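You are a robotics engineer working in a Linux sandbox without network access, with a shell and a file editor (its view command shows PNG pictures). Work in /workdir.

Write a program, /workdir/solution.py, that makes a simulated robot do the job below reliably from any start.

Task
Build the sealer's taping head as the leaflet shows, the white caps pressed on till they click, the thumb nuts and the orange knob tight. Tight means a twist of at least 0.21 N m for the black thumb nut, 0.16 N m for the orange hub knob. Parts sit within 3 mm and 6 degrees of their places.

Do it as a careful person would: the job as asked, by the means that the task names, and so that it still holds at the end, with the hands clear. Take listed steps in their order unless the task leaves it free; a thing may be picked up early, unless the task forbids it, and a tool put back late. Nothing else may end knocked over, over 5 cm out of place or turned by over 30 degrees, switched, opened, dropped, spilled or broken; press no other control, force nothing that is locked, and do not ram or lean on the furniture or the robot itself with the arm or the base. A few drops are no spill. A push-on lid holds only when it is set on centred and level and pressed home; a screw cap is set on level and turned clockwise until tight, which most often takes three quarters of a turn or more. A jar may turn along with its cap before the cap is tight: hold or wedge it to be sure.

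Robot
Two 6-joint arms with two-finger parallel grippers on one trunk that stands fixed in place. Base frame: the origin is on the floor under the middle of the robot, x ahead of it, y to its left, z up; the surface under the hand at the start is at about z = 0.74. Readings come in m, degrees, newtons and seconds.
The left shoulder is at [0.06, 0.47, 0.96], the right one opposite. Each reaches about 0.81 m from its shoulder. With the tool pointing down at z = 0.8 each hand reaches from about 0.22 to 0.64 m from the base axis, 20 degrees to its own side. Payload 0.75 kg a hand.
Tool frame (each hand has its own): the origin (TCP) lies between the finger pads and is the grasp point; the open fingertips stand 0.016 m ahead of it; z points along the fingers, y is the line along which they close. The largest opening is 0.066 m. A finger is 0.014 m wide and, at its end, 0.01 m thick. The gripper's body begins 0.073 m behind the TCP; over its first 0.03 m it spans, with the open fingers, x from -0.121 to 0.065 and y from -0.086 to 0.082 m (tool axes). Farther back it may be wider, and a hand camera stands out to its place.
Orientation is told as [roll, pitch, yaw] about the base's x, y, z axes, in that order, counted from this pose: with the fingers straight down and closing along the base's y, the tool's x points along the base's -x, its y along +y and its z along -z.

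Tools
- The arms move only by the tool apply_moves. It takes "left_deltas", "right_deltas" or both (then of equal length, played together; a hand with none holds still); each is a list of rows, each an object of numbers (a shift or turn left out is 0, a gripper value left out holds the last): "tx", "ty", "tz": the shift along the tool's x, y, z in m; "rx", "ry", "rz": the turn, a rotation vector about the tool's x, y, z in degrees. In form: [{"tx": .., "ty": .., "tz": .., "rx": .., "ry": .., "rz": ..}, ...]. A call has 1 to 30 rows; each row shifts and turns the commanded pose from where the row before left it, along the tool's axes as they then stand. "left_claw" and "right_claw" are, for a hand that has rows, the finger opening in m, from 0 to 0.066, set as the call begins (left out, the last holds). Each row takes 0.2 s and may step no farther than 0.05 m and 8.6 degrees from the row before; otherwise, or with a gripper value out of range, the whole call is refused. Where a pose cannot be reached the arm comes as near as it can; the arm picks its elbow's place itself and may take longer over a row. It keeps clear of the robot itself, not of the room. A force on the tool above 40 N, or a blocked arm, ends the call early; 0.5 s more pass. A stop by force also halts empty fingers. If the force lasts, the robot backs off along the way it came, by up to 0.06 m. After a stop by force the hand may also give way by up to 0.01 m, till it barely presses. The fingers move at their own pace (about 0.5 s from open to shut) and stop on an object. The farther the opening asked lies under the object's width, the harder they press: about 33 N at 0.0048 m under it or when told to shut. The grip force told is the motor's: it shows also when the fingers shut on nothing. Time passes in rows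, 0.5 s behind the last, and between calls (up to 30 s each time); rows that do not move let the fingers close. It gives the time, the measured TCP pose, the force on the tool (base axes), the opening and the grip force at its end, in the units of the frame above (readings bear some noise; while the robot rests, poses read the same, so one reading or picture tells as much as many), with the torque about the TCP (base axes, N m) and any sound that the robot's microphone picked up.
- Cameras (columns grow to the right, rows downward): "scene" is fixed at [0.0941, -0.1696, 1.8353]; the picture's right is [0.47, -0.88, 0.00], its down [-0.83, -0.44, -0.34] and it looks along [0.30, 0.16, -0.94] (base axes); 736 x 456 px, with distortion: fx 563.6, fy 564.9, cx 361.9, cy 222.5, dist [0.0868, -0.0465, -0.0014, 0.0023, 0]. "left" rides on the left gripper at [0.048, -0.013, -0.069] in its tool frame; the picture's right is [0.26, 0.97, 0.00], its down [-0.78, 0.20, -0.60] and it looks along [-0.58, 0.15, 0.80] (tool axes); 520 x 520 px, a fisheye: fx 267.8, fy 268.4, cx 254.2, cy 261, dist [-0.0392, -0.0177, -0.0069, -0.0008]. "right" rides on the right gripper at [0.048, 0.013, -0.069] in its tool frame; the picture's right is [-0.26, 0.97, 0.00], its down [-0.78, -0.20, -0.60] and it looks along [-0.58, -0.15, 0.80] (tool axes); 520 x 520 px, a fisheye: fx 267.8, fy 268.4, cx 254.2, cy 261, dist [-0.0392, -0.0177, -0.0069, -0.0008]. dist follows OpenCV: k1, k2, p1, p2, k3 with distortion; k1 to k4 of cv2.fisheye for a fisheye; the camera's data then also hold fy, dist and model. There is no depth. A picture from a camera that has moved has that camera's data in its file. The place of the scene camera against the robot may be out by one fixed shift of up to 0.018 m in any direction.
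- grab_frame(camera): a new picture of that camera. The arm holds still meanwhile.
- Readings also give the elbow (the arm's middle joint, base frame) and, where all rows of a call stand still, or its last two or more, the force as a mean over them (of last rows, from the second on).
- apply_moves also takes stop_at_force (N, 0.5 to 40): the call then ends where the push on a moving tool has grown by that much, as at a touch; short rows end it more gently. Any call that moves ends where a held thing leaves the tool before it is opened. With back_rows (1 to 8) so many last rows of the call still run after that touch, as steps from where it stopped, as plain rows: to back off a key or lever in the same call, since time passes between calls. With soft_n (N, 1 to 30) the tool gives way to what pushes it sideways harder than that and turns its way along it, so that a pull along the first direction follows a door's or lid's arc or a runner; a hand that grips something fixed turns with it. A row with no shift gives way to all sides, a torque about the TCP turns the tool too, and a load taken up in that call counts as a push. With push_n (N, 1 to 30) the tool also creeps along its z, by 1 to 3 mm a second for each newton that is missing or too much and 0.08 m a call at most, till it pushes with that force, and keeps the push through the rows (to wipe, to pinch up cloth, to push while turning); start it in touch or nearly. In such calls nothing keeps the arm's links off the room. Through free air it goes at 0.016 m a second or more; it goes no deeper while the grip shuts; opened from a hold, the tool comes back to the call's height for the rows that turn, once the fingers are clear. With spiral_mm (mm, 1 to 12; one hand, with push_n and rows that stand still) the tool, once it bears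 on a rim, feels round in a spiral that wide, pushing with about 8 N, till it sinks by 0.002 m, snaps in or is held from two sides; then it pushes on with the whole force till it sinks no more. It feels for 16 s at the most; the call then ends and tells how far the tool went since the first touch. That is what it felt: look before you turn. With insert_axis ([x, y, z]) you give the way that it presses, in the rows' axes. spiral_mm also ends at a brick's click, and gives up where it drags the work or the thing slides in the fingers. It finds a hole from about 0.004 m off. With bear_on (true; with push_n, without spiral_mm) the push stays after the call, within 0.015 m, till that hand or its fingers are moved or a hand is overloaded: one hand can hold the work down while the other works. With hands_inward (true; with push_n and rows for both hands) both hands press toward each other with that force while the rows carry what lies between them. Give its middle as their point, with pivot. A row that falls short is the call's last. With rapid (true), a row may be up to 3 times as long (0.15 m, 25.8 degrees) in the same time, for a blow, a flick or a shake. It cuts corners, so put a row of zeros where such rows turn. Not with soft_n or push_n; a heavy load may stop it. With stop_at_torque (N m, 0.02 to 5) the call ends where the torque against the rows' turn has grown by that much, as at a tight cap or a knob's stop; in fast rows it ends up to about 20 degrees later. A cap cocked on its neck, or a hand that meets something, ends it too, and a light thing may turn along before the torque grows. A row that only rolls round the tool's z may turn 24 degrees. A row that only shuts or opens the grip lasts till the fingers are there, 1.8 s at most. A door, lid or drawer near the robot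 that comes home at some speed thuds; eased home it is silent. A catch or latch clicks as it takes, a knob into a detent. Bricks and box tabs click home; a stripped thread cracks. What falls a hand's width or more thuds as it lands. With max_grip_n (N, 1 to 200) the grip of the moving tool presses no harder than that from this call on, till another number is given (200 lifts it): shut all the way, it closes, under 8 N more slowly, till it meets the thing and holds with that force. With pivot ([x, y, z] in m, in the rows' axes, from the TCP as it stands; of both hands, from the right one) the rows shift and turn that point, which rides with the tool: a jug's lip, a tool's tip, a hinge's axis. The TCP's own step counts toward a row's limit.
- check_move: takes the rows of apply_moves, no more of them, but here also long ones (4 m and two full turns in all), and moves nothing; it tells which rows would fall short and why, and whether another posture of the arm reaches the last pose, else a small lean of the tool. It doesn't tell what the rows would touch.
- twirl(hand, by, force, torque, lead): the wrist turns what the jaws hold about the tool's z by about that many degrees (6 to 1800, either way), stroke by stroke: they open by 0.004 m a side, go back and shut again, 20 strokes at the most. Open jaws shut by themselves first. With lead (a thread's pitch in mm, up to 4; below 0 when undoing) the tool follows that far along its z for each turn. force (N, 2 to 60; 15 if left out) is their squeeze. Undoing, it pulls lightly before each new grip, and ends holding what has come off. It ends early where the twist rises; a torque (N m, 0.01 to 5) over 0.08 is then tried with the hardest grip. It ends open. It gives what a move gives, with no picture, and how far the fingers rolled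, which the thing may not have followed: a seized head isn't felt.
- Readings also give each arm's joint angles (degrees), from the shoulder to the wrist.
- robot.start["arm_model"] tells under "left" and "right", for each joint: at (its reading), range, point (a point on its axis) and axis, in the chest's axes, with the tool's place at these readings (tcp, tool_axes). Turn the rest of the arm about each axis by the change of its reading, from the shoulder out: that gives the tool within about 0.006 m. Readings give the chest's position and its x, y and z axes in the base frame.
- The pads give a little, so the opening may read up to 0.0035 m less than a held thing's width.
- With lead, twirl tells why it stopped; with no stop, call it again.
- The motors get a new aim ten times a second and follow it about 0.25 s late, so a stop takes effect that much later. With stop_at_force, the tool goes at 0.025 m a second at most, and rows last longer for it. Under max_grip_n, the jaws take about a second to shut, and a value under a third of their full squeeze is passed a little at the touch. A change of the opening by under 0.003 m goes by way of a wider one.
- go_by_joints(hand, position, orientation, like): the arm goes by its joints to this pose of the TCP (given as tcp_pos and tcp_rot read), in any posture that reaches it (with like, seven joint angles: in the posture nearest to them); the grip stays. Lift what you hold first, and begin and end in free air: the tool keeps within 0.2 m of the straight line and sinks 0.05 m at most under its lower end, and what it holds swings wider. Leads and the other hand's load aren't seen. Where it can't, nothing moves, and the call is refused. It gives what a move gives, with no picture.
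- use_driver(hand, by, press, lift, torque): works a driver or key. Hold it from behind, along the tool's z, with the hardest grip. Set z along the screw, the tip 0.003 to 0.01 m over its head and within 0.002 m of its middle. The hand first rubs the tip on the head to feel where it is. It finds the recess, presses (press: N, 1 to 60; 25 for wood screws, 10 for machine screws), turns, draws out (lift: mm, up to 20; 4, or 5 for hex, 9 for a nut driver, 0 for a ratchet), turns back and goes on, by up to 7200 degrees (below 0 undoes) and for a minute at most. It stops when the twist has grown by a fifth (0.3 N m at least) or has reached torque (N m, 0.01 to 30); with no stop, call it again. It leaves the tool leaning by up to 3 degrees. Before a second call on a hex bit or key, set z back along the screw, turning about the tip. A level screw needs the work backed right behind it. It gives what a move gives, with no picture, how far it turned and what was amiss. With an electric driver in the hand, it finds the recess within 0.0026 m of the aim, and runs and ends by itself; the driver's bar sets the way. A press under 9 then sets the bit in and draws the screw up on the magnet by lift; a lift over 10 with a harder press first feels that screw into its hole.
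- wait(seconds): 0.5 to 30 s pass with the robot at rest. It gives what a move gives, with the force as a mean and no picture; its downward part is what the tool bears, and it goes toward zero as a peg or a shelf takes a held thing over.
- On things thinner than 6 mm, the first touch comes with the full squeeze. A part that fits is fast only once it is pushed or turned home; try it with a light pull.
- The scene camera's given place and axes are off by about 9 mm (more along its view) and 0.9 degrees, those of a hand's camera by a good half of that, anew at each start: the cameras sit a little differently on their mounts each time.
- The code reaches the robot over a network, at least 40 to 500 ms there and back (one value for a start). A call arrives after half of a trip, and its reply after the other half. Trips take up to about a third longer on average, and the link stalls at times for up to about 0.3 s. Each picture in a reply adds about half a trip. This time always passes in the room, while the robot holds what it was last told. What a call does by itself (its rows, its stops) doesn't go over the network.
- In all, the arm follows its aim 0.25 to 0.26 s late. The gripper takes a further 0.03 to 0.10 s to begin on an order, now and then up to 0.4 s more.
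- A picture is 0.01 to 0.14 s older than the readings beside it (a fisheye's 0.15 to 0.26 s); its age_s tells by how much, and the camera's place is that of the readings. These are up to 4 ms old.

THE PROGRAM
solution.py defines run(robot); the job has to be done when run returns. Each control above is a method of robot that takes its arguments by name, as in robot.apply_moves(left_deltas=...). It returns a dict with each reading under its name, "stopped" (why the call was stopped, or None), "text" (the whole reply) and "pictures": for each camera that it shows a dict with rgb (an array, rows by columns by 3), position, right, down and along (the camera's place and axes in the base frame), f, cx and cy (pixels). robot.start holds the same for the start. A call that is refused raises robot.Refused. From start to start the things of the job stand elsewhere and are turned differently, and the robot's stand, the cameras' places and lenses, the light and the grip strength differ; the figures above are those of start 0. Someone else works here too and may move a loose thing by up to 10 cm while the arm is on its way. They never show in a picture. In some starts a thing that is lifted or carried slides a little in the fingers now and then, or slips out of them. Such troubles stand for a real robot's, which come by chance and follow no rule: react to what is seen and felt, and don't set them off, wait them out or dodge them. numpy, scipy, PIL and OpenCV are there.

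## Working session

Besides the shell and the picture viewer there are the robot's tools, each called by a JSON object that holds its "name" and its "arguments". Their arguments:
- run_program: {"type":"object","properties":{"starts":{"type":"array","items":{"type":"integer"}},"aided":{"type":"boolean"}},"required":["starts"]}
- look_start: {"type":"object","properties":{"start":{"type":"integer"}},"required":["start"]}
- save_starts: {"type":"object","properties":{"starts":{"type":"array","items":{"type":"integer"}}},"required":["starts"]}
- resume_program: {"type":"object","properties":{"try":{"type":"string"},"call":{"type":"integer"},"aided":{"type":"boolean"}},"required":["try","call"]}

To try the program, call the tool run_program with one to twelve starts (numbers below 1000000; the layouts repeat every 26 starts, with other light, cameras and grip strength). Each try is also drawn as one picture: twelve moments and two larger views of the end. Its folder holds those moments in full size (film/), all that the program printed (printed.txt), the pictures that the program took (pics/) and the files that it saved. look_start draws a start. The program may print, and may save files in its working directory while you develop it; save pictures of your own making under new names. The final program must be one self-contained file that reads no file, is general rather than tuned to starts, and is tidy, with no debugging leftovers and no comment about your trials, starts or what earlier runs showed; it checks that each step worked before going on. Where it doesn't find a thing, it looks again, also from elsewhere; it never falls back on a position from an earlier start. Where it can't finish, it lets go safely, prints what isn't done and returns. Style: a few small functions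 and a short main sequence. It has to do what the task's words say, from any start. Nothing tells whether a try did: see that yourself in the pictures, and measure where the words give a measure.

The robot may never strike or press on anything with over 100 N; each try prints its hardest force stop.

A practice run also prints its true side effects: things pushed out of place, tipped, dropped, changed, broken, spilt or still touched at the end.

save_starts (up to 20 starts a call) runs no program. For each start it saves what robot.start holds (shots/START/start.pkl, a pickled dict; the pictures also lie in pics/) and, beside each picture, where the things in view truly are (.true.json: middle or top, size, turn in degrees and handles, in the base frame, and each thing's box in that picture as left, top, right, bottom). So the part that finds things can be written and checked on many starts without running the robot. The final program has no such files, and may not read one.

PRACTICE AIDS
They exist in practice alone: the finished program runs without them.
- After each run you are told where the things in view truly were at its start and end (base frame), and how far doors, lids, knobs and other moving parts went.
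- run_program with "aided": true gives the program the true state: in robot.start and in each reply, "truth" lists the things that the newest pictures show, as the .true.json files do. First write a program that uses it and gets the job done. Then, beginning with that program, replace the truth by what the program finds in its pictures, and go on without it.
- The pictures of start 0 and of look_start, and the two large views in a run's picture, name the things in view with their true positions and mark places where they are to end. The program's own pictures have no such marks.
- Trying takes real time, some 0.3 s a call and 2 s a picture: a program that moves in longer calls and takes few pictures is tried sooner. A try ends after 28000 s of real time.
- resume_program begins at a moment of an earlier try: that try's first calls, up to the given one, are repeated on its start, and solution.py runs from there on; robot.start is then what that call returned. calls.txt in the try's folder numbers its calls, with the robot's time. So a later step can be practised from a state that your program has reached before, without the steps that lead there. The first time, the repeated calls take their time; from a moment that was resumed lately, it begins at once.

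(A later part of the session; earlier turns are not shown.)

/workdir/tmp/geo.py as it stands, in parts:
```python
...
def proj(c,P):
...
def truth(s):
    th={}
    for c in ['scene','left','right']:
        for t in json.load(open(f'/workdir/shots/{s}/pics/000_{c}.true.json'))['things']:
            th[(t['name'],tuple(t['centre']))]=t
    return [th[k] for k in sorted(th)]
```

{"name": "run_program", "arguments": {"starts": [0,1,2,3,4,5,6,7,8,9,10,11], "aided": true}}

```text
start 0: the program ran to its end; ended at 34 s after 29 calls; force stops 0; side effects: none; picture: runs/006_start0/film.png
truly, at the start (base frame, m): black swing arm middle [0.431, 0.262, 0.773], turned -6.0 degrees; red rubber roller middle [0.364, -0.282, 0.775], turned -178.0 degrees; blue swing arm middle [0.608, 0.241, 0.773], turned -1.0 degrees; black rubber roller middle [0.463, -0.461, 0.765], turned 17.0 degrees; link bar middle [0.476, 0.342, 0.76], turned -4.0 degrees; white guide roller middle [0.419, -0.364, 0.777], turned 73.0 degrees; knurled brass roller middle [0.734, -0.269, 0.767], turned -71.0 degrees; white guide roller middle [0.463, -0.315, 0.777], turned 57.0 degrees; spacer tube middle [0.364, -0.15, 0.77], turned 67.0 degrees; spacer tube middle [0.346, -0.101, 0.77], turned -9.0 degrees; spacer tube middle [0.495, -0.258, 0.78], turned -76.0 degrees; yellow cover plate middle [0.521, 0.487, 0.773], turned 11.0 degrees; tape hub middle [0.603, -0.056, 0.773], turned -168.0 degrees; small tape roll middle [0.56, 0.132, 0.764], turned 76.0 degrees; axle cap middle [0.604, 0.026, 0.747], turned -153.0 degrees; axle cap middle [0.657, -0.151, 0.747], turned 122.0 degrees
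truly, at the end (base frame, m): black swing arm middle [0.431, 0.262, 0.773], turned -6.0 degrees; red rubber roller middle [0.364, -0.282, 0.775], turned -178.0 degrees; blue swing arm middle [0.608, 0.241, 0.773], turned -1.0 degrees; black rubber roller middle [0.463, -0.461, 0.765], turned 17.0 degrees; link bar middle [0.476, 0.342, 0.76], turned -4.0 degrees; white guide roller middle [0.419, -0.364, 0.777], turned 73.0 degrees; knurled brass roller middle [0.734, -0.269, 0.767], turned -71.0 degrees; white guide roller middle [0.463, -0.315, 0.777], turned 57.0 degrees; spacer tube middle [0.364, -0.15, 0.77], turned 67.0 degrees; spacer tube middle [0.346, -0.101, 0.77], turned -9.0 degrees; spacer tube middle [0.495, -0.258, 0.78], turned -76.0 degrees; yellow cover plate middle [0.521, 0.487, 0.773], turned 11.0 degrees; tape hub middle [0.603, -0.056, 0.773], turned -168.0 degrees; small tape roll middle [0.56, 0.132, 0.764], turned 76.0 degrees; axle cap middle [0.604, 0.026, 0.747], turned -153.0 degrees; axle cap middle [0.657, -0.151, 0.747], turned 122.0 degrees
7034 40

start 1: the program ran to its end; ended at 32 s after 29 calls; force stops 0; side effects: none; picture: runs/006_start1/film.png
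truly, at the start (base frame, m): black swing arm middle [0.317, 0.085, 0.773], turned 69.0 degrees; red rubber roller middle [0.424, -0.219, 0.775], turned -76.0 degrees; blue swing arm middle [0.552, 0.272, 0.773], turned 31.0 degrees; black rubber roller middle [0.334, -0.46, 0.765], turned 30.0 degrees; link bar middle [0.524, 0.366, 0.76], turned 4.0 degrees; white guide roller middle [0.324, -0.078, 0.767], turned -21.0 degrees; knurled brass roller middle [0.339, -0.258, 0.777], turned 44.0 degrees; white guide roller middle [0.502, -0.415, 0.767], turned -41.0 degrees; spacer tube middle [0.564, -0.303, 0.78], turned -170.0 degrees; spacer tube middle [0.656, -0.105, 0.77], turned 70.0 degrees; spacer tube middle [0.423, -0.294, 0.78], turned 139.0 degrees; yellow cover plate middle [0.54, 0.505, 0.773], turned 16.0 degrees; tape hub middle [0.563, -0.077, 0.773], turned -152.0 degrees; small tape roll middle [0.544, 0.135, 0.764], turned -109.0 degrees; axle cap middle [0.445, -0.361, 0.757], turned 102.0 degrees; axle cap middle [0.607, -0.177, 0.757], turned -15.0 degrees
truly, at the end (base frame, m): black swing arm middle [0.317, 0.085, 0.773], turned 69.0 degrees; red rubber roller middle [0.424, -0.219, 0.775], turned -76.0 degrees; blue swing arm middle [0.552, 0.272, 0.773], turned 31.0 degrees; black rubber roller middle [0.334, -0.46, 0.765], turned 30.0 degrees; link bar middle [0.524, 0.366, 0.76], turned 4.0 degrees; white guide roller middle [0.324, -0.078, 0.767], turned -21.0 degrees; knurled brass roller middle [0.339, -0.258, 0.777], turned 44.0 degrees; white guide roller middle [0.502, -0.415, 0.767], turned -41.0 degrees; spacer tube middle [0.564, -0.303, 0.78], turned -170.0 degrees; spacer tube middle [0.656, -0.105, 0.77], turned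 70.0 degrees; spacer tube middle [0.423, -0.294, 0.78], turned 139.0 degrees; yellow cover plate middle [0.54, 0.505, 0.773], turned 16.0 degrees; tape hub middle [0.563, -0.077, 0.773], turned -152.0 degrees; small tape roll middle [0.544, 0.135, 0.764], turned -109.0 degrees; axle cap middle [0.445, -0.361, 0.757], turned 102.0 degrees; axle cap middle [0.607, -0.177, 0.757], turned -15.0 degrees
6992 45

start 2: the program ran to its end; ended at 32 s after 29 calls; force stops 0; side effects: none; picture: runs/006_start2/film.png
truly, at the start (base frame, m): black swing arm middle [0.326, 0.337, 0.773], turned 19.0 degrees; red rubber roller middle [0.533, 0.158, 0.765], turned 82.0 degrees; blue swing arm middle [0.285, 0.137, 0.773], turned -44.0 degrees; black rubber roller middle [0.304, -0.415, 0.765], turned 113.0 degrees; link bar middle [0.48, 0.418, 0.76], turned -10.0 degrees; white guide roller middle [0.628, -0.187, 0.767], turned 98.0 degrees; knurled brass roller middle [0.282, -0.003, 0.767], turned -144.0 degrees; white guide roller middle [0.39, -0.264, 0.777], turned -33.0 degrees; spacer tube middle [0.293, -0.148, 0.78], turned -166.0 degrees; spacer tube middle [0.633, -0.313, 0.77], turned -149.0 degrees; spacer tube middle [0.335, -0.308, 0.78], turned 168.0 degrees; yellow cover plate middle [0.488, 0.556, 0.773], turned 17.0 degrees; tape hub middle [0.481, -0.038, 0.773], turned 41.0 degrees; small tape roll middle [0.535, 0.292, 0.764], turned -33.0 degrees; axle cap middle [0.287, 0.054, 0.747], turned 156.0 degrees; axle cap middle [0.403, -0.215, 0.757], turned 153.0 degrees
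truly, at the end (base frame, m): black swing arm middle [0.326, 0.337, 0.773], turned 19.0 degrees; red rubber roller middle [0.533, 0.158, 0.765], turned 82.0 degrees; blue swing arm middle [0.285, 0.137, 0.773], turned -44.0 degrees; black rubber roller middle [0.304, -0.415, 0.765], turned 113.0 degrees; link bar middle [0.48, 0.418, 0.76], turned -10.0 degrees; white guide roller middle [0.628, -0.187, 0.767], turned 98.0 degrees; knurled brass roller middle [0.282, -0.003, 0.767], turned -144.0 degrees; white guide roller middle [0.39, -0.264, 0.777], turned -33.0 degrees; spacer tube middle [0.293, -0.148, 0.78], turned -166.0 degrees; spacer tube middle [0.633, -0.313, 0.77], turned -149.0 degrees; spacer tube middle [0.335, -0.308, 0.78], turned 168.0 degrees; yellow cover plate middle [0.488, 0.556, 0.773], turned 17.0 degrees; tape hub middle [0.481, -0.038, 0.773], turned 41.0 degrees; small tape roll middle [0.535, 0.292, 0.764], turned -33.0 degrees; axle cap middle [0.287, 0.054, 0.747], turned 156.0 degrees; axle cap middle [0.403, -0.215, 0.757], turned 153.0 degrees
6992 45

start 3: the program ran to its end; ended at 31 s after 29 calls; force stops 0; side effects: none; picture: runs/006_start3/film.png
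truly, at the start (base frame, m): black swing arm middle [0.41, 0.138, 0.773], turned 175.0 degrees; red rubber roller middle [0.389, -0.19, 0.765], turned -7.0 degrees; blue swing arm middle [0.557, 0.161, 0.773], turned 7.0 degrees; black rubber roller middle [0.617, -0.618, 0.765], turned -16.0 degrees; link bar middle [0.502, 0.237, 0.76], turned -14.0 degrees; white guide roller middle [0.628, -0.399, 0.777], turned -178.0 degrees; knurled brass roller middle [0.533, -0.618, 0.767], turned -147.0 degrees; white guide roller middle [0.686, -0.572, 0.767], turned 7.0 degrees; spacer tube middle [0.405, -0.445, 0.78], turned -106.0 degrees; spacer tube middle [0.422, -0.4, 0.78], turned 133.0 degrees; spacer tube middle [0.563, -0.311, 0.77], turned -179.0 degrees; yellow cover plate middle [0.608, 0.337, 0.772], turned 174.0 degrees; tape hub middle [0.618, -0.223, 0.773], turned 128.0 degrees; small tape roll middle [0.607, 0.043, 0.764], turned 102.0 degrees; axle cap middle [0.468, -0.591, 0.747], turned -4.0 degrees; axle cap middle [0.71, -0.278, 0.747], turned 56.0 degrees
truly, at the end (base frame, m): black swing arm middle [0.41, 0.138, 0.773], turned 175.0 degrees; red rubber roller middle [0.389, -0.19, 0.765], turned -7.0 degrees; blue swing arm middle [0.557, 0.161, 0.773], turned 7.0 degrees; black rubber roller middle [0.617, -0.618, 0.765], turned -16.0 degrees; link bar middle [0.502, 0.237, 0.76], turned -14.0 degrees; white guide roller middle [0.628, -0.399, 0.777], turned -178.0 degrees; knurled brass roller middle [0.533, -0.618, 0.767], turned -147.0 degrees; white guide roller middle [0.686, -0.572, 0.767], turned 7.0 degrees; spacer tube middle [0.405, -0.445, 0.78], turned -106.0 degrees; spacer tube middle [0.422, -0.4, 0.78], turned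 133.0 degrees; spacer tube middle [0.563, -0.311, 0.77], turned -179.0 degrees; yellow cover plate middle [0.608, 0.337, 0.772], turned 174.0 degrees; tape hub middle [0.618, -0.223, 0.773], turned 128.0 degrees; small tape roll middle [0.607, 0.043, 0.764], turned 102.0 degrees; axle cap middle [0.468, -0.591, 0.747], turned -4.0 degrees; axle cap middle [0.71, -0.278, 0.747], turned 56.0 degrees
7037 40

start 4: the program ran to its end; ended at 41 s after 29 calls; force stops 0; side effects: none; picture: runs/006_start4/film.png
truly, at the start (base frame, m): black swing arm middle [0.359, 0.31, 0.773], turned -19.0 degrees; red rubber roller middle [0.712, -0.3, 0.765], turned 90.0 degrees; blue swing arm middle [0.326, 0.146, 0.773], turned -86.0 degrees; black rubber roller middle [0.519, -0.202, 0.775], turned 70.0 degrees; link bar middle [0.453, 0.397, 0.76], turned -4.0 degrees; white guide roller middle [0.63, -0.187, 0.777], turned -19.0 degrees; knurled brass roller middle [0.331, 0.058, 0.767], turned -98.0 degrees; white guide roller middle [0.442, -0.183, 0.777], turned -60.0 degrees; spacer tube middle [0.438, -0.255, 0.78], turned -151.0 degrees; spacer tube middle [0.323, -0.124, 0.77], turned -172.0 degrees; spacer tube middle [0.446, -0.453, 0.77], turned 42.0 degrees; yellow cover plate middle [0.432, 0.543, 0.773], turned 162.0 degrees; tape hub middle [0.627, -0.089, 0.773], turned 81.0 degrees; small tape roll middle [0.61, 0.274, 0.764], turned 67.0 degrees; axle cap middle [0.327, -0.421, 0.747], turned -134.0 degrees; axle cap middle [0.424, -0.41, 0.747], turned -40.0 degrees
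truly, at the end (base frame, m): black swing arm middle [0.359, 0.31, 0.773], turned -19.0 degrees; red rubber roller middle [0.712, -0.3, 0.765], turned 90.0 degrees; blue swing arm middle [0.326, 0.146, 0.773], turned -86.0 degrees; black rubber roller middle [0.519, -0.202, 0.775], turned 70.0 degrees; link bar middle [0.453, 0.397, 0.76], turned -4.0 degrees; white guide roller middle [0.63, -0.187, 0.777], turned -19.0 degrees; knurled brass roller middle [0.331, 0.058, 0.767], turned -98.0 degrees; white guide roller middle [0.442, -0.183, 0.777], turned -60.0 degrees; spacer tube middle [0.323, -0.124, 0.77], turned -172.0 degrees; spacer tube middle [0.446, -0.453, 0.77], turned 42.0 degrees; yellow cover plate middle [0.432, 0.543, 0.773], turned 162.0 degrees; tape hub middle [0.627, -0.089, 0.773], turned 81.0 degrees; small tape roll middle [0.61, 0.274, 0.764], turned 67.0 degrees; axle cap middle [0.327, -0.421, 0.747], turned -134.0 degrees; axle cap middle [0.424, -0.41, 0.747], turned -40.0 degrees; black thumb nut middle [0.549, 0.084, 0.748], turned -130.0 degrees
7038 44

start 5: the program ran to its end; ended at 32 s after 29 calls; force stops 0; side effects: none; picture: runs/006_start5/film.png
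truly, at the start (base frame, m): black swing arm middle [0.438, 0.219, 0.773], turned 175.0 degrees; red rubber roller middle [0.465, -0.472, 0.775], turned -47.0 degrees; blue swing arm middle [0.312, 0.21, 0.773], turned -76.0 degrees; black rubber roller middle [0.377, -0.558, 0.765], turned 174.0 degrees; link bar middle [0.499, 0.294, 0.76], turned 16.0 degrees; white guide roller middle [0.324, -0.169, 0.767], turned -156.0 degrees; knurled brass roller middle [0.698, -0.347, 0.767], turned 68.0 degrees; white guide roller middle [0.625, -0.431, 0.777], turned -26.0 degrees; spacer tube middle [0.398, -0.458, 0.78], turned -7.0 degrees; spacer tube middle [0.318, -0.417, 0.78], turned 49.0 degrees; spacer tube middle [0.515, -0.567, 0.77], turned -69.0 degrees; yellow cover plate middle [0.494, 0.42, 0.773], turned 12.0 degrees; tape hub middle [0.54, -0.188, 0.773], turned -121.0 degrees; small tape roll middle [0.595, 0.076, 0.764], turned -58.0 degrees; axle cap middle [0.313, 0.013, 0.747], turned 102.0 degrees; axle cap middle [0.367, -0.247, 0.747], turned 131.0 degrees
truly, at the end (base frame, m): black swing arm middle [0.438, 0.219, 0.773], turned 175.0 degrees; red rubber roller middle [0.465, -0.472, 0.775], turned -47.0 degrees; blue swing arm middle [0.312, 0.21, 0.773], turned -76.0 degrees; black rubber roller middle [0.377, -0.558, 0.765], turned 174.0 degrees; link bar middle [0.499, 0.294, 0.76], turned 16.0 degrees; white guide roller middle [0.324, -0.169, 0.767], turned -156.0 degrees; knurled brass roller middle [0.698, -0.347, 0.767], turned 68.0 degrees; white guide roller middle [0.625, -0.431, 0.777], turned -26.0 degrees; spacer tube middle [0.398, -0.458, 0.78], turned -7.0 degrees; spacer tube middle [0.318, -0.417, 0.78], turned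 49.0 degrees; spacer tube middle [0.515, -0.567, 0.77], turned -69.0 degrees; yellow cover plate middle [0.494, 0.42, 0.773], turned 12.0 degrees; small tape roll middle [0.595, 0.076, 0.764], turned -58.0 degrees; axle cap middle [0.313, 0.013, 0.747], turned 102.0 degrees; axle cap middle [0.367, -0.247, 0.747], turned 131.0 degrees; black thumb nut middle [0.497, -0.364, 0.758], turned -120.0 degrees
7012 46

start 6: the program ran to its end; ended at 36 s after 29 calls; force stops 0; side effects: none; picture: runs/006_start6/film.png
truly, at the start (base frame, m): black swing arm middle [0.496, 0.213, 0.773], turned 9.0 degrees; red rubber roller middle [0.436, -0.319, 0.775], turned 176.0 degrees; blue swing arm middle [0.66, 0.256, 0.773], turned 19.0 degrees; black rubber roller middle [0.44, -0.218, 0.77], turned 47.0 degrees; link bar middle [0.439, 0.337, 0.76], turned -9.0 degrees; white guide roller middle [0.775, -0.345, 0.767], turned -24.0 degrees; knurled brass roller middle [0.381, -0.119, 0.767], turned 83.0 degrees; white guide roller middle [0.448, -0.517, 0.767], turned 175.0 degrees; spacer tube middle [0.487, -0.33, 0.78], turned -9.0 degrees; spacer tube middle [0.489, -0.424, 0.78], turned 174.0 degrees; spacer tube middle [0.787, -0.277, 0.77], turned 89.0 degrees; yellow cover plate middle [0.46, 0.489, 0.773], turned 161.0 degrees; tape hub middle [0.631, -0.1, 0.773], turned 22.0 degrees; small tape roll middle [0.656, 0.127, 0.764], turned 3.0 degrees; axle cap middle [0.382, -0.49, 0.747], turned -60.0 degrees; axle cap middle [0.599, -0.504, 0.747], turned -167.0 degrees
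truly, at the end (base frame, m): black swing arm middle [0.496, 0.213, 0.773], turned 9.0 degrees; red rubber roller middle [0.436, -0.319, 0.775], turned 176.0 degrees; blue swing arm middle [0.66, 0.256, 0.773], turned 19.0 degrees; black rubber roller middle [0.44, -0.218, 0.77], turned 47.0 degrees; link bar middle [0.439, 0.337, 0.76], turned -9.0 degrees; white guide roller middle [0.775, -0.345, 0.767], turned -24.0 degrees; knurled brass roller middle [0.381, -0.119, 0.767], turned 83.0 degrees; white guide roller middle [0.448, -0.517, 0.767], turned 175.0 degrees; spacer tube middle [0.487, -0.33, 0.78], turned -9.0 degrees; spacer tube middle [0.489, -0.424, 0.78], turned 174.0 degrees; spacer tube middle [0.787, -0.277, 0.77], turned 89.0 degrees; yellow cover plate middle [0.46, 0.489, 0.773], turned 161.0 degrees; tape hub middle [0.631, -0.1, 0.773], turned 22.0 degrees; small tape roll middle [0.656, 0.127, 0.764], turned 3.0 degrees; axle cap middle [0.382, -0.49, 0.747], turned -60.0 degrees; axle cap middle [0.599, -0.504, 0.747], turned -167.0 degrees
6992 48

start 7: the program ran to its end; ended at 32 s after 29 calls; force stops 0; side effects: none; picture: runs/006_start7/film.png
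truly, at the start (base frame, m): black swing arm middle [0.473, 0.305, 0.773], turned 172.0 degrees; red rubber roller middle [0.335, 0.029, 0.765], turned -86.0 degrees; blue swing arm middle [0.625, 0.375, 0.773], turned -43.0 degrees; black rubber roller middle [0.697, -0.338, 0.765], turned -97.0 degrees; link bar middle [0.437, 0.391, 0.76], turned -4.0 degrees; white guide roller middle [0.55, -0.19, 0.777], turned 7.0 degrees; knurled brass roller middle [0.486, -0.473, 0.767], turned 96.0 degrees; white guide roller middle [0.354, -0.058, 0.767], turned 128.0 degrees; spacer tube middle [0.382, -0.424, 0.77], turned 49.0 degrees; spacer tube middle [0.571, -0.402, 0.77], turned 117.0 degrees; spacer tube middle [0.642, 0.028, 0.77], turned -54.0 degrees; yellow cover plate middle [0.43, 0.584, 0.769], turned 40.0 degrees; tape hub middle [0.581, -0.091, 0.773], turned 167.0 degrees; small tape roll middle [0.583, 0.161, 0.764], turned -11.0 degrees; axle cap middle [0.464, -0.293, 0.757], turned 68.0 degrees; axle cap middle [0.333, -0.121, 0.747], turned -12.0 degrees
truly, at the end (base frame, m): black swing arm middle [0.473, 0.305, 0.773], turned 172.0 degrees; red rubber roller middle [0.335, 0.029, 0.765], turned -86.0 degrees; blue swing arm middle [0.625, 0.375, 0.773], turned -43.0 degrees; black rubber roller middle [0.697, -0.338, 0.765], turned -97.0 degrees; link bar middle [0.437, 0.391, 0.76], turned -4.0 degrees; knurled brass roller middle [0.486, -0.473, 0.767], turned 96.0 degrees; white guide roller middle [0.354, -0.058, 0.767], turned 128.0 degrees; spacer tube middle [0.382, -0.424, 0.77], turned 49.0 degrees; spacer tube middle [0.571, -0.402, 0.77], turned 117.0 degrees; spacer tube middle [0.642, 0.028, 0.77], turned -54.0 degrees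; yellow cover plate middle [0.43, 0.584, 0.769], turned 40.0 degrees; tape hub middle [0.581, -0.091, 0.773], turned 167.0 degrees; small tape roll middle [0.583, 0.161, 0.764], turned -11.0 degrees; axle cap middle [0.464, -0.293, 0.757], turned 68.0 degrees; axle cap middle [0.333, -0.121, 0.747], turned -12.0 degrees; black thumb nut middle [0.382, -0.486, 0.748], turned -172.0 degrees
7038 39

start 8: the program ran to its end; ended at 31 s after 29 calls; force stops 0; side effects: none; picture: runs/006_start8/film.png
truly, at the start (base frame, m): black swing arm middle [0.352, 0.15, 0.773], turned 57.0 degrees; red rubber roller middle [0.727, -0.528, 0.765], turned -128.0 degrees; blue swing arm middle [0.483, 0.186, 0.773], turned -30.0 degrees; black rubber roller middle [0.328, -0.376, 0.775], turned 177.0 degrees; link bar middle [0.547, 0.296, 0.76], turned -19.0 degrees; white guide roller middle [0.681, -0.363, 0.767], turned 45.0 degrees; knurled brass roller middle [0.316, -0.183, 0.767], turned 112.0 degrees; white guide roller middle [0.49, -0.367, 0.777], turned 53.0 degrees; spacer tube middle [0.737, -0.332, 0.77], turned -7.0 degrees; spacer tube middle [0.698, -0.23, 0.77], turned 35.0 degrees; spacer tube middle [0.676, -0.315, 0.747], turned -97.0 degrees; yellow cover plate middle [0.583, 0.421, 0.773], turned 162.0 degrees; tape hub middle [0.6, -0.147, 0.773], turned -133.0 degrees; small tape roll middle [0.592, 0.057, 0.764], turned 6.0 degrees; axle cap middle [0.341, -0.54, 0.747], turned -161.0 degrees; axle cap middle [0.58, -0.58, 0.747], turned 71.0 degrees
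truly, at the end (base frame, m): black swing arm middle [0.352, 0.15, 0.773], turned 57.0 degrees; red rubber roller middle [0.727, -0.528, 0.765], turned -128.0 degrees; blue swing arm middle [0.483, 0.186, 0.773], turned -30.0 degrees; black rubber roller middle [0.328, -0.376, 0.775], turned 177.0 degrees; link bar middle [0.547, 0.296, 0.76], turned -19.0 degrees; white guide roller middle [0.681, -0.363, 0.767], turned 45.0 degrees; knurled brass roller middle [0.316, -0.183, 0.767], turned 112.0 degrees; white guide roller middle [0.49, -0.367, 0.777], turned 53.0 degrees; spacer tube middle [0.737, -0.332, 0.77], turned -7.0 degrees; spacer tube middle [0.698, -0.23, 0.77], turned 35.0 degrees; spacer tube middle [0.676, -0.315, 0.747], turned -97.0 degrees; yellow cover plate middle [0.583, 0.421, 0.773], turned 162.0 degrees; tape hub middle [0.6, -0.147, 0.773], turned -133.0 degrees; small tape roll middle [0.592, 0.057, 0.764], turned 6.0 degrees; axle cap middle [0.341, -0.54, 0.747], turned -161.0 degrees; axle cap middle [0.58, -0.58, 0.747], turned 71.0 degrees
7012 44

start 9: the program ran to its end; ended at 34 s after 29 calls; force stops 0; side effects: none; picture: runs/006_start9/film.png
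truly, at the start (base frame, m): black swing arm middle [0.326, 0.116, 0.773], turned -114.0 degrees; red rubber roller middle [0.584, -0.297, 0.775], turned 19.0 degrees; blue swing arm middle [0.525, 0.196, 0.773], turned -7.0 degrees; black rubber roller middle [0.463, -0.578, 0.765], turned 145.0 degrees; link bar middle [0.522, 0.275, 0.76], turned -11.0 degrees; white guide roller middle [0.561, -0.593, 0.767], turned 72.0 degrees; knurled brass roller middle [0.551, -0.524, 0.767], turned -1.0 degrees; white guide roller middle [0.739, -0.452, 0.767], turned 161.0 degrees; spacer tube middle [0.68, -0.316, 0.77], turned -45.0 degrees; spacer tube middle [0.356, -0.341, 0.78], turned -28.0 degrees; spacer tube middle [0.347, -0.251, 0.77], turned 136.0 degrees; yellow cover plate middle [0.599, 0.379, 0.773], turned -21.0 degrees; tape hub middle [0.554, -0.165, 0.773], turned 103.0 degrees; small tape roll middle [0.581, 0.02, 0.764], turned -124.0 degrees; axle cap middle [0.351, -0.534, 0.747], turned 127.0 degrees; axle cap middle [0.323, -0.189, 0.747], turned 63.0 degrees
truly, at the end (base frame, m): black swing arm middle [0.326, 0.116, 0.773], turned -114.0 degrees; red rubber roller middle [0.584, -0.297, 0.775], turned 19.0 degrees; blue swing arm middle [0.525, 0.196, 0.773], turned -7.0 degrees; black rubber roller middle [0.463, -0.578, 0.765], turned 145.0 degrees; link bar middle [0.522, 0.275, 0.76], turned -11.0 degrees; white guide roller middle [0.561, -0.593, 0.767], turned 72.0 degrees; knurled brass roller middle [0.551, -0.524, 0.767], turned -1.0 degrees; white guide roller middle [0.739, -0.452, 0.767], turned 161.0 degrees; spacer tube middle [0.68, -0.316, 0.77], turned -45.0 degrees; spacer tube middle [0.356, -0.341, 0.78], turned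 -28.0 degrees; spacer tube middle [0.347, -0.251, 0.77], turned 136.0 degrees; yellow cover plate middle [0.599, 0.379, 0.773], turned -21.0 degrees; tape hub middle [0.554, -0.165, 0.773], turned 103.0 degrees; small tape roll middle [0.581, 0.02, 0.764], turned -124.0 degrees; axle cap middle [0.351, -0.534, 0.747], turned 127.0 degrees; axle cap middle [0.323, -0.189, 0.747], turned 63.0 degrees
7011 47

start 10: the program ran to its end; ended at 37 s after 29 calls; force stops 0; side effects: none; picture: runs/006_start10/film.png
truly, at the start (base frame, m): black swing arm middle [0.445, 0.245, 0.773], turned -172.0 degrees; red rubber roller middle [0.621, -0.378, 0.775], turned -98.0 degrees; blue swing arm middle [0.667, 0.037, 0.773], turned -23.0 degrees; black rubber roller middle [0.531, -0.504, 0.765], turned -147.0 degrees; link bar middle [0.536, 0.309, 0.76], turned -4.0 degrees; white guide roller middle [0.615, -0.48, 0.767], turned -85.0 degrees; knurled brass roller middle [0.705, -0.464, 0.767], turned 25.0 degrees; white guide roller middle [0.44, -0.385, 0.777], turned 61.0 degrees; spacer tube middle [0.347, -0.287, 0.77], turned 105.0 degrees; spacer tube middle [0.518, -0.369, 0.78], turned 84.0 degrees; spacer tube middle [0.367, -0.511, 0.77], turned 91.0 degrees; yellow cover plate middle [0.542, 0.404, 0.773], turned -4.0 degrees; tape hub middle [0.61, -0.135, 0.773], turned -38.0 degrees; small tape roll middle [0.635, 0.188, 0.764], turned -104.0 degrees; axle cap middle [0.399, -0.204, 0.747], turned -70.0 degrees; axle cap middle [0.401, 0.016, 0.747], turned 74.0 degrees
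truly, at the end (base frame, m): black swing arm middle [0.445, 0.245, 0.773], turned -172.0 degrees; red rubber roller middle [0.621, -0.378, 0.775], turned -98.0 degrees; blue swing arm middle [0.667, 0.037, 0.773], turned -23.0 degrees; black rubber roller middle [0.531, -0.504, 0.765], turned -147.0 degrees; link bar middle [0.536, 0.309, 0.76], turned -4.0 degrees; white guide roller middle [0.615, -0.48, 0.767], turned -85.0 degrees; knurled brass roller middle [0.705, -0.464, 0.767], turned 25.0 degrees; white guide roller middle [0.44, -0.385, 0.777], turned 61.0 degrees; spacer tube middle [0.347, -0.287, 0.77], turned 105.0 degrees; spacer tube middle [0.518, -0.369, 0.78], turned 84.0 degrees; spacer tube middle [0.367, -0.511, 0.77], turned 91.0 degrees; yellow cover plate middle [0.542, 0.404, 0.773], turned -4.0 degrees; tape hub middle [0.61, -0.135, 0.773], turned -38.0 degrees; small tape roll middle [0.635, 0.188, 0.764], turned -104.0 degrees; axle cap middle [0.399, -0.204, 0.747], turned -70.0 degrees; axle cap middle [0.401, 0.016, 0.747], turned 74.0 degrees
6992 48

start 11: the program ran to its end; ended at 35 s after 29 calls; force stops 0; side effects: none; picture: runs/006_start11/film.png
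truly, at the start (base frame, m): black swing arm middle [0.284, 0.112, 0.773], turned 66.0 degrees; red rubber roller middle [0.403, -0.624, 0.765], turned -88.0 degrees; blue swing arm middle [0.461, 0.127, 0.773], turned -75.0 degrees; black rubber roller middle [0.62, -0.594, 0.765], turned 167.0 degrees; link bar middle [0.544, 0.267, 0.76], turned 21.0 degrees; white guide roller middle [0.751, -0.34, 0.767], turned -124.0 degrees; knurled brass roller middle [0.528, -0.617, 0.767], turned 164.0 degrees; white guide roller middle [0.304, -0.493, 0.777], turned -69.0 degrees; spacer tube middle [0.47, -0.239, 0.77], turned 71.0 degrees; spacer tube middle [0.317, -0.558, 0.77], turned 57.0 degrees; spacer tube middle [0.675, -0.344, 0.77], turned 132.0 degrees; yellow cover plate middle [0.473, 0.338, 0.773], turned -160.0 degrees; tape hub middle [0.562, -0.219, 0.773], turned -74.0 degrees; small tape roll middle [0.543, -0.05, 0.764], turned -35.0 degrees; axle cap middle [0.287, -0.184, 0.747], turned -64.0 degrees; axle cap middle [0.563, -0.379, 0.757], turned -177.0 degrees
truly, at the end (base frame, m): black swing arm middle [0.284, 0.112, 0.773], turned 66.0 degrees; red rubber roller middle [0.403, -0.624, 0.765], turned -88.0 degrees; blue swing arm middle [0.461, 0.127, 0.773], turned -75.0 degrees; black rubber roller middle [0.62, -0.594, 0.765], turned 167.0 degrees; link bar middle [0.544, 0.267, 0.76], turned 21.0 degrees; white guide roller middle [0.751, -0.34, 0.767], turned -124.0 degrees; knurled brass roller middle [0.528, -0.617, 0.767], turned 164.0 degrees; white guide roller middle [0.304, -0.493, 0.777], turned -69.0 degrees; spacer tube middle [0.47, -0.239, 0.77], turned 71.0 degrees; spacer tube middle [0.317, -0.558, 0.77], turned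 57.0 degrees; spacer tube middle [0.675, -0.344, 0.77], turned 132.0 degrees; yellow cover plate middle [0.473, 0.338, 0.773], turned -160.0 degrees; tape hub middle [0.562, -0.219, 0.773], turned -74.0 degrees; small tape roll middle [0.543, -0.05, 0.764], turned -35.0 degrees; axle cap middle [0.287, -0.184, 0.747], turned -64.0 degrees; axle cap middle [0.563, -0.379, 0.757], turned -177.0 degrees
7013 46
```

```bash
cd /workdir; cat runs/006*/printed.txt
```

```text
7034 40
6992 45
6992 48
7013 46
6992 45
7037 40
7038 44
7012 46
6992 48
7038 39
7012 44
7011 47
```

```bash
cd /workdir/tmp
cat >> geo.py <<'E'
def log(run): return pickle.load(open(f'/workdir/runs/{run}/log.pkl','rb'))
def sheet(ims,n,path='/workdir/tmp/m0.png',rgb=True):
    ims=[np.ascontiguousarray(i) for i in ims]
    ims=ims+[np.zeros_like(ims[0])]*(-len(ims)%n)
    m=np.vstack([np.hstack(ims[i:i+n]) for i in range(0,len(ims),n)])
    cv2.imwrite(path,m[...,::-1] if rgb and m.ndim==3 else m)
E
python3 -c "
from geo import *
L=log('006_start6')
sheet([L[i]['pic']['rgb'] for i in (2,3,4,7,8,9,10,11,12)],3)
"
```

```text
(no output)
```

View /workdir/tmp/m0.png

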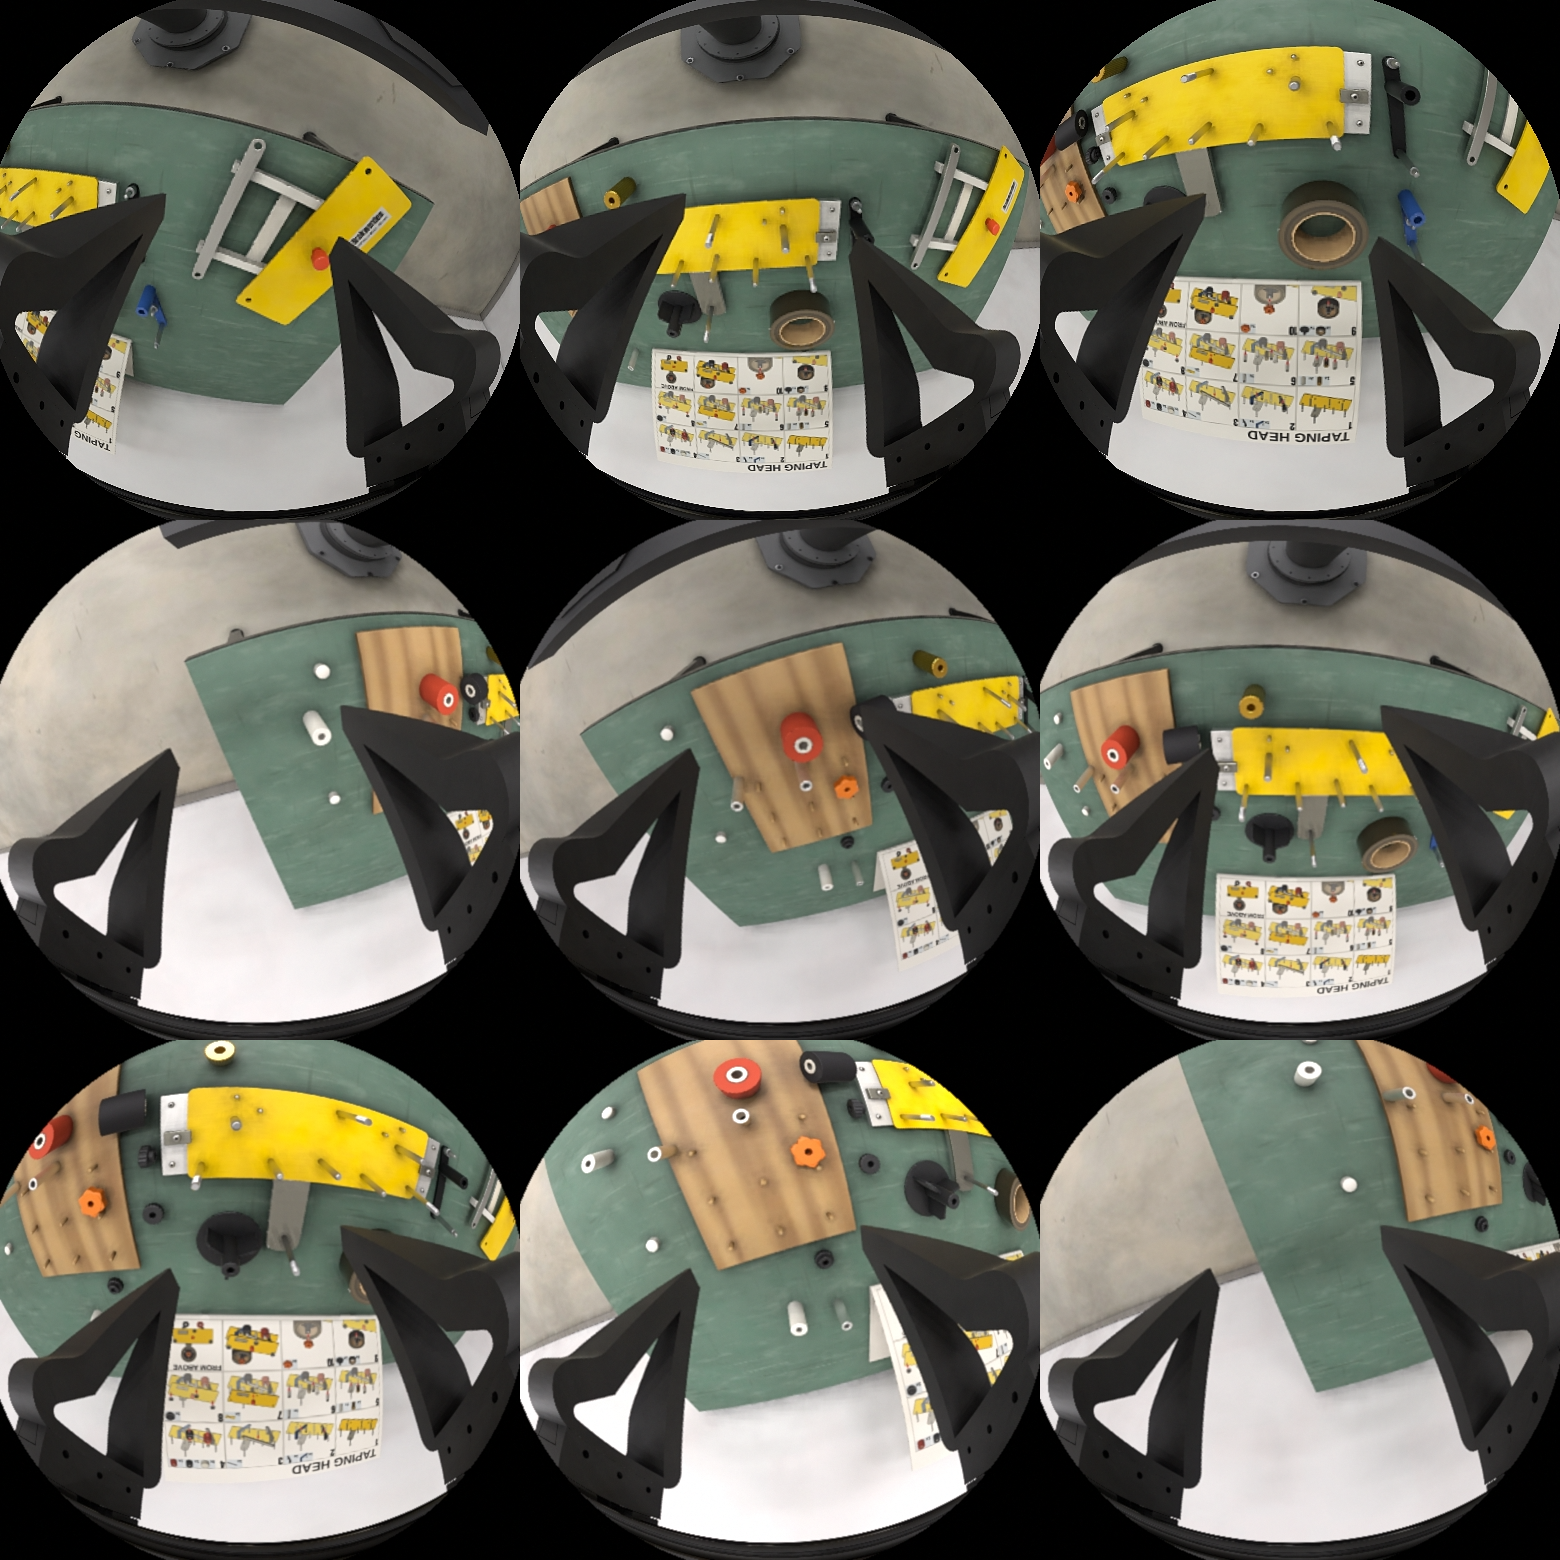

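```bash
cd /workdir/tmp; cat > truecam.py <<'E'
from geo import *
from scipy.spatial.transform import Rotation as Rot
from scipy.optimize import least_squares
import itertools
np.set_printoptions(precision=2,suppress=True,linewidth=160)
C=np.array(list(itertools.product((-.5,.5),repeat=3)))
def adj(pic,x):
    c=dict(pic); R=Rot.from_rotvec(x[3:6]).as_matrix()
    c['position']=np.array(pic['position'])+x[:3]
    for k in('right','down','along'): c[k]=R@np.array(pic[k])
    return c
def things(l):
    t=l['truth']
    if isinstance(t,dict): t=t.get('things',t)
    return t
def solve(l):
    T=[t for t in things(l) if 'box' in t and t['tilt']==0]
    if len(T)<3: return None
    P=np.array([np.array(t['centre'])+(C*t['size'])@Rot.from_euler('z',t['yaw'],degrees=True).as_matrix().T for t in T])
    B=np.array([t['box'] for t in T],float); ok=(B>0)&(B<519)
    def f(x):
        uv=proj(adj(l['pic'],x),P); return (np.c_[uv.min(1),uv.max(1)]-B)[ok]
    r=least_squares(f,np.zeros(6),loss='soft_l1',x_scale=[.01]*6)
    return r.x,np.sqrt(np.mean(r.fun**2)),len(T)
if __name__=='__main__':
    l=log('006_start6')[2]; print(str(l['truth'])[:500])
E
python3 truecam.py
```

```text
[{'name': 'black swing arm', 'centre': [0.496, 0.213, 0.773], 'size': [0.135, 0.022, 0.066], 'yaw': 9.0, 'tilt': 0, 'foot_top_z': [0.74, 0.806]}, {'name': 'red rubber roller', 'centre': [0.436, -0.319, 0.775], 'size': [0.048, 0.048, 0.05], 'yaw': 176.0, 'tilt': 0, 'foot_top_z': [0.75, 0.8]}, {'name': 'blue swing arm', 'centre': [0.66, 0.256, 0.773], 'size': [0.105, 0.022, 0.066], 'yaw': 19.0, 'tilt': 0, 'foot_top_z': [0.74, 0.806]}, {'name': 'black rubber roller', 'centre': [0.44, -0.218, 0.77],
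```

```bash
cd /workdir/tmp; python3 -c "
from geo import *
l=log('006_start6')[2]; print([list(t) for t in l['truth']][:2], [t['name'] for t in l['truth']], l['pic'].keys())
l=log('006_start6')[10]; print([t['name'] for t in l['truth']])
"; ls ../runs/006_start6/pics | head -20; python3 -c "
import json
for t in json.load(open('/workdir/shots/6/pics/000_right.true.json'))['things']: print(t['name'],t.get('box'))"
```

```text
[['name', 'centre', 'size', 'yaw', 'tilt', 'foot_top_z'], ['name', 'centre', 'size', 'yaw', 'tilt', 'foot_top_z']] ['black swing arm', 'red rubber roller', 'blue swing arm', 'black rubber roller', 'link bar', 'white guide roller', 'knurled brass roller', 'white guide roller', 'spacer tube', 'spacer tube', 'yellow cover plate', 'tape hub', 'small tape roll', 'axle cap', 'axle cap', 'black thumb nut'] dict_keys(['position', 'right', 'down', 'along', 'f', 'cx', 'cy', 'fy', 'dist', 'model', 'age_s', 'rgb'])
['black swing arm', 'red rubber roller', 'blue swing arm', 'black rubber roller', 'link bar', 'white guide roller', 'knurled brass roller', 'white guide roller', 'spacer tube', 'spacer tube', 'spacer tube', 'yellow cover plate', 'tape hub', 'small tape roll', 'axle cap', 'axle cap']
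000_left.json
000_left.png
000_right.json
000_right.png
000_scene.json
000_scene.png
003_scene.json
003_scene.png
005_left.json
005_left.png
007_left.json
007_left.png
010_left.json
010_left.png
012_left.json
012_left.png
014_left.json
014_left.png
017_left.json
017_left.png
black swing arm [464, 135, 509, 221]
red rubber roller [144, 199, 190, 244]
blue swing arm None
black rubber roller [217, 176, 271, 226]
link bar [485, 122, 525, 208]
white guide roller [230, 352, 242, 380]
knurled brass roller [294, 118, 330, 149]
white guide roller [64, 250, 89, 282]
spacer tube [175, 243, 186, 277]
spacer tube None
spacer tube [265, 350, 276, 379]
yellow cover plate [511, 177, 525, 213]
tape hub [319, 255, 373, 311]
small tape roll [438, 284, 456, 295]
axle cap [66, 215, 78, 230]
axle cap None
```

```bash
cd /workdir/tmp; cat >> geo.py <<'E'
def ortho(pic,x0,x1,y0,y1,z,res=0.001):
    X,Y=np.meshgrid(np.arange(x1,x0,-res),np.arange(y1,y0,-res),indexing='ij')
    uv=proj(pic,np.stack([X,Y,np.full_like(X,z)],-1)).astype(np.float32)
    return cv2.remap(np.ascontiguousarray(pic['rgb']),uv[...,0],uv[...,1],cv2.INTER_CUBIC)
E
python3 -c "
from geo import *
ims=[]
for s in (2,6):
  L=log(f'006_start{s}')
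  for i in (3,4,10):
    im=ortho(L[i]['pic'],0.25,0.75,-0.3,0.45,0.74)
    for t in truth(s):
        x,y,_=t['centre']; cv2.drawMarker(im,(int((0.45-y)*1000),int((0.75-x)*1000)),(255,0,255),0,10)
    ims.append(im)
sheet([ims[i] for i in (0,3,1,4,2,5)],2)
"
```

```text
(no output)
```

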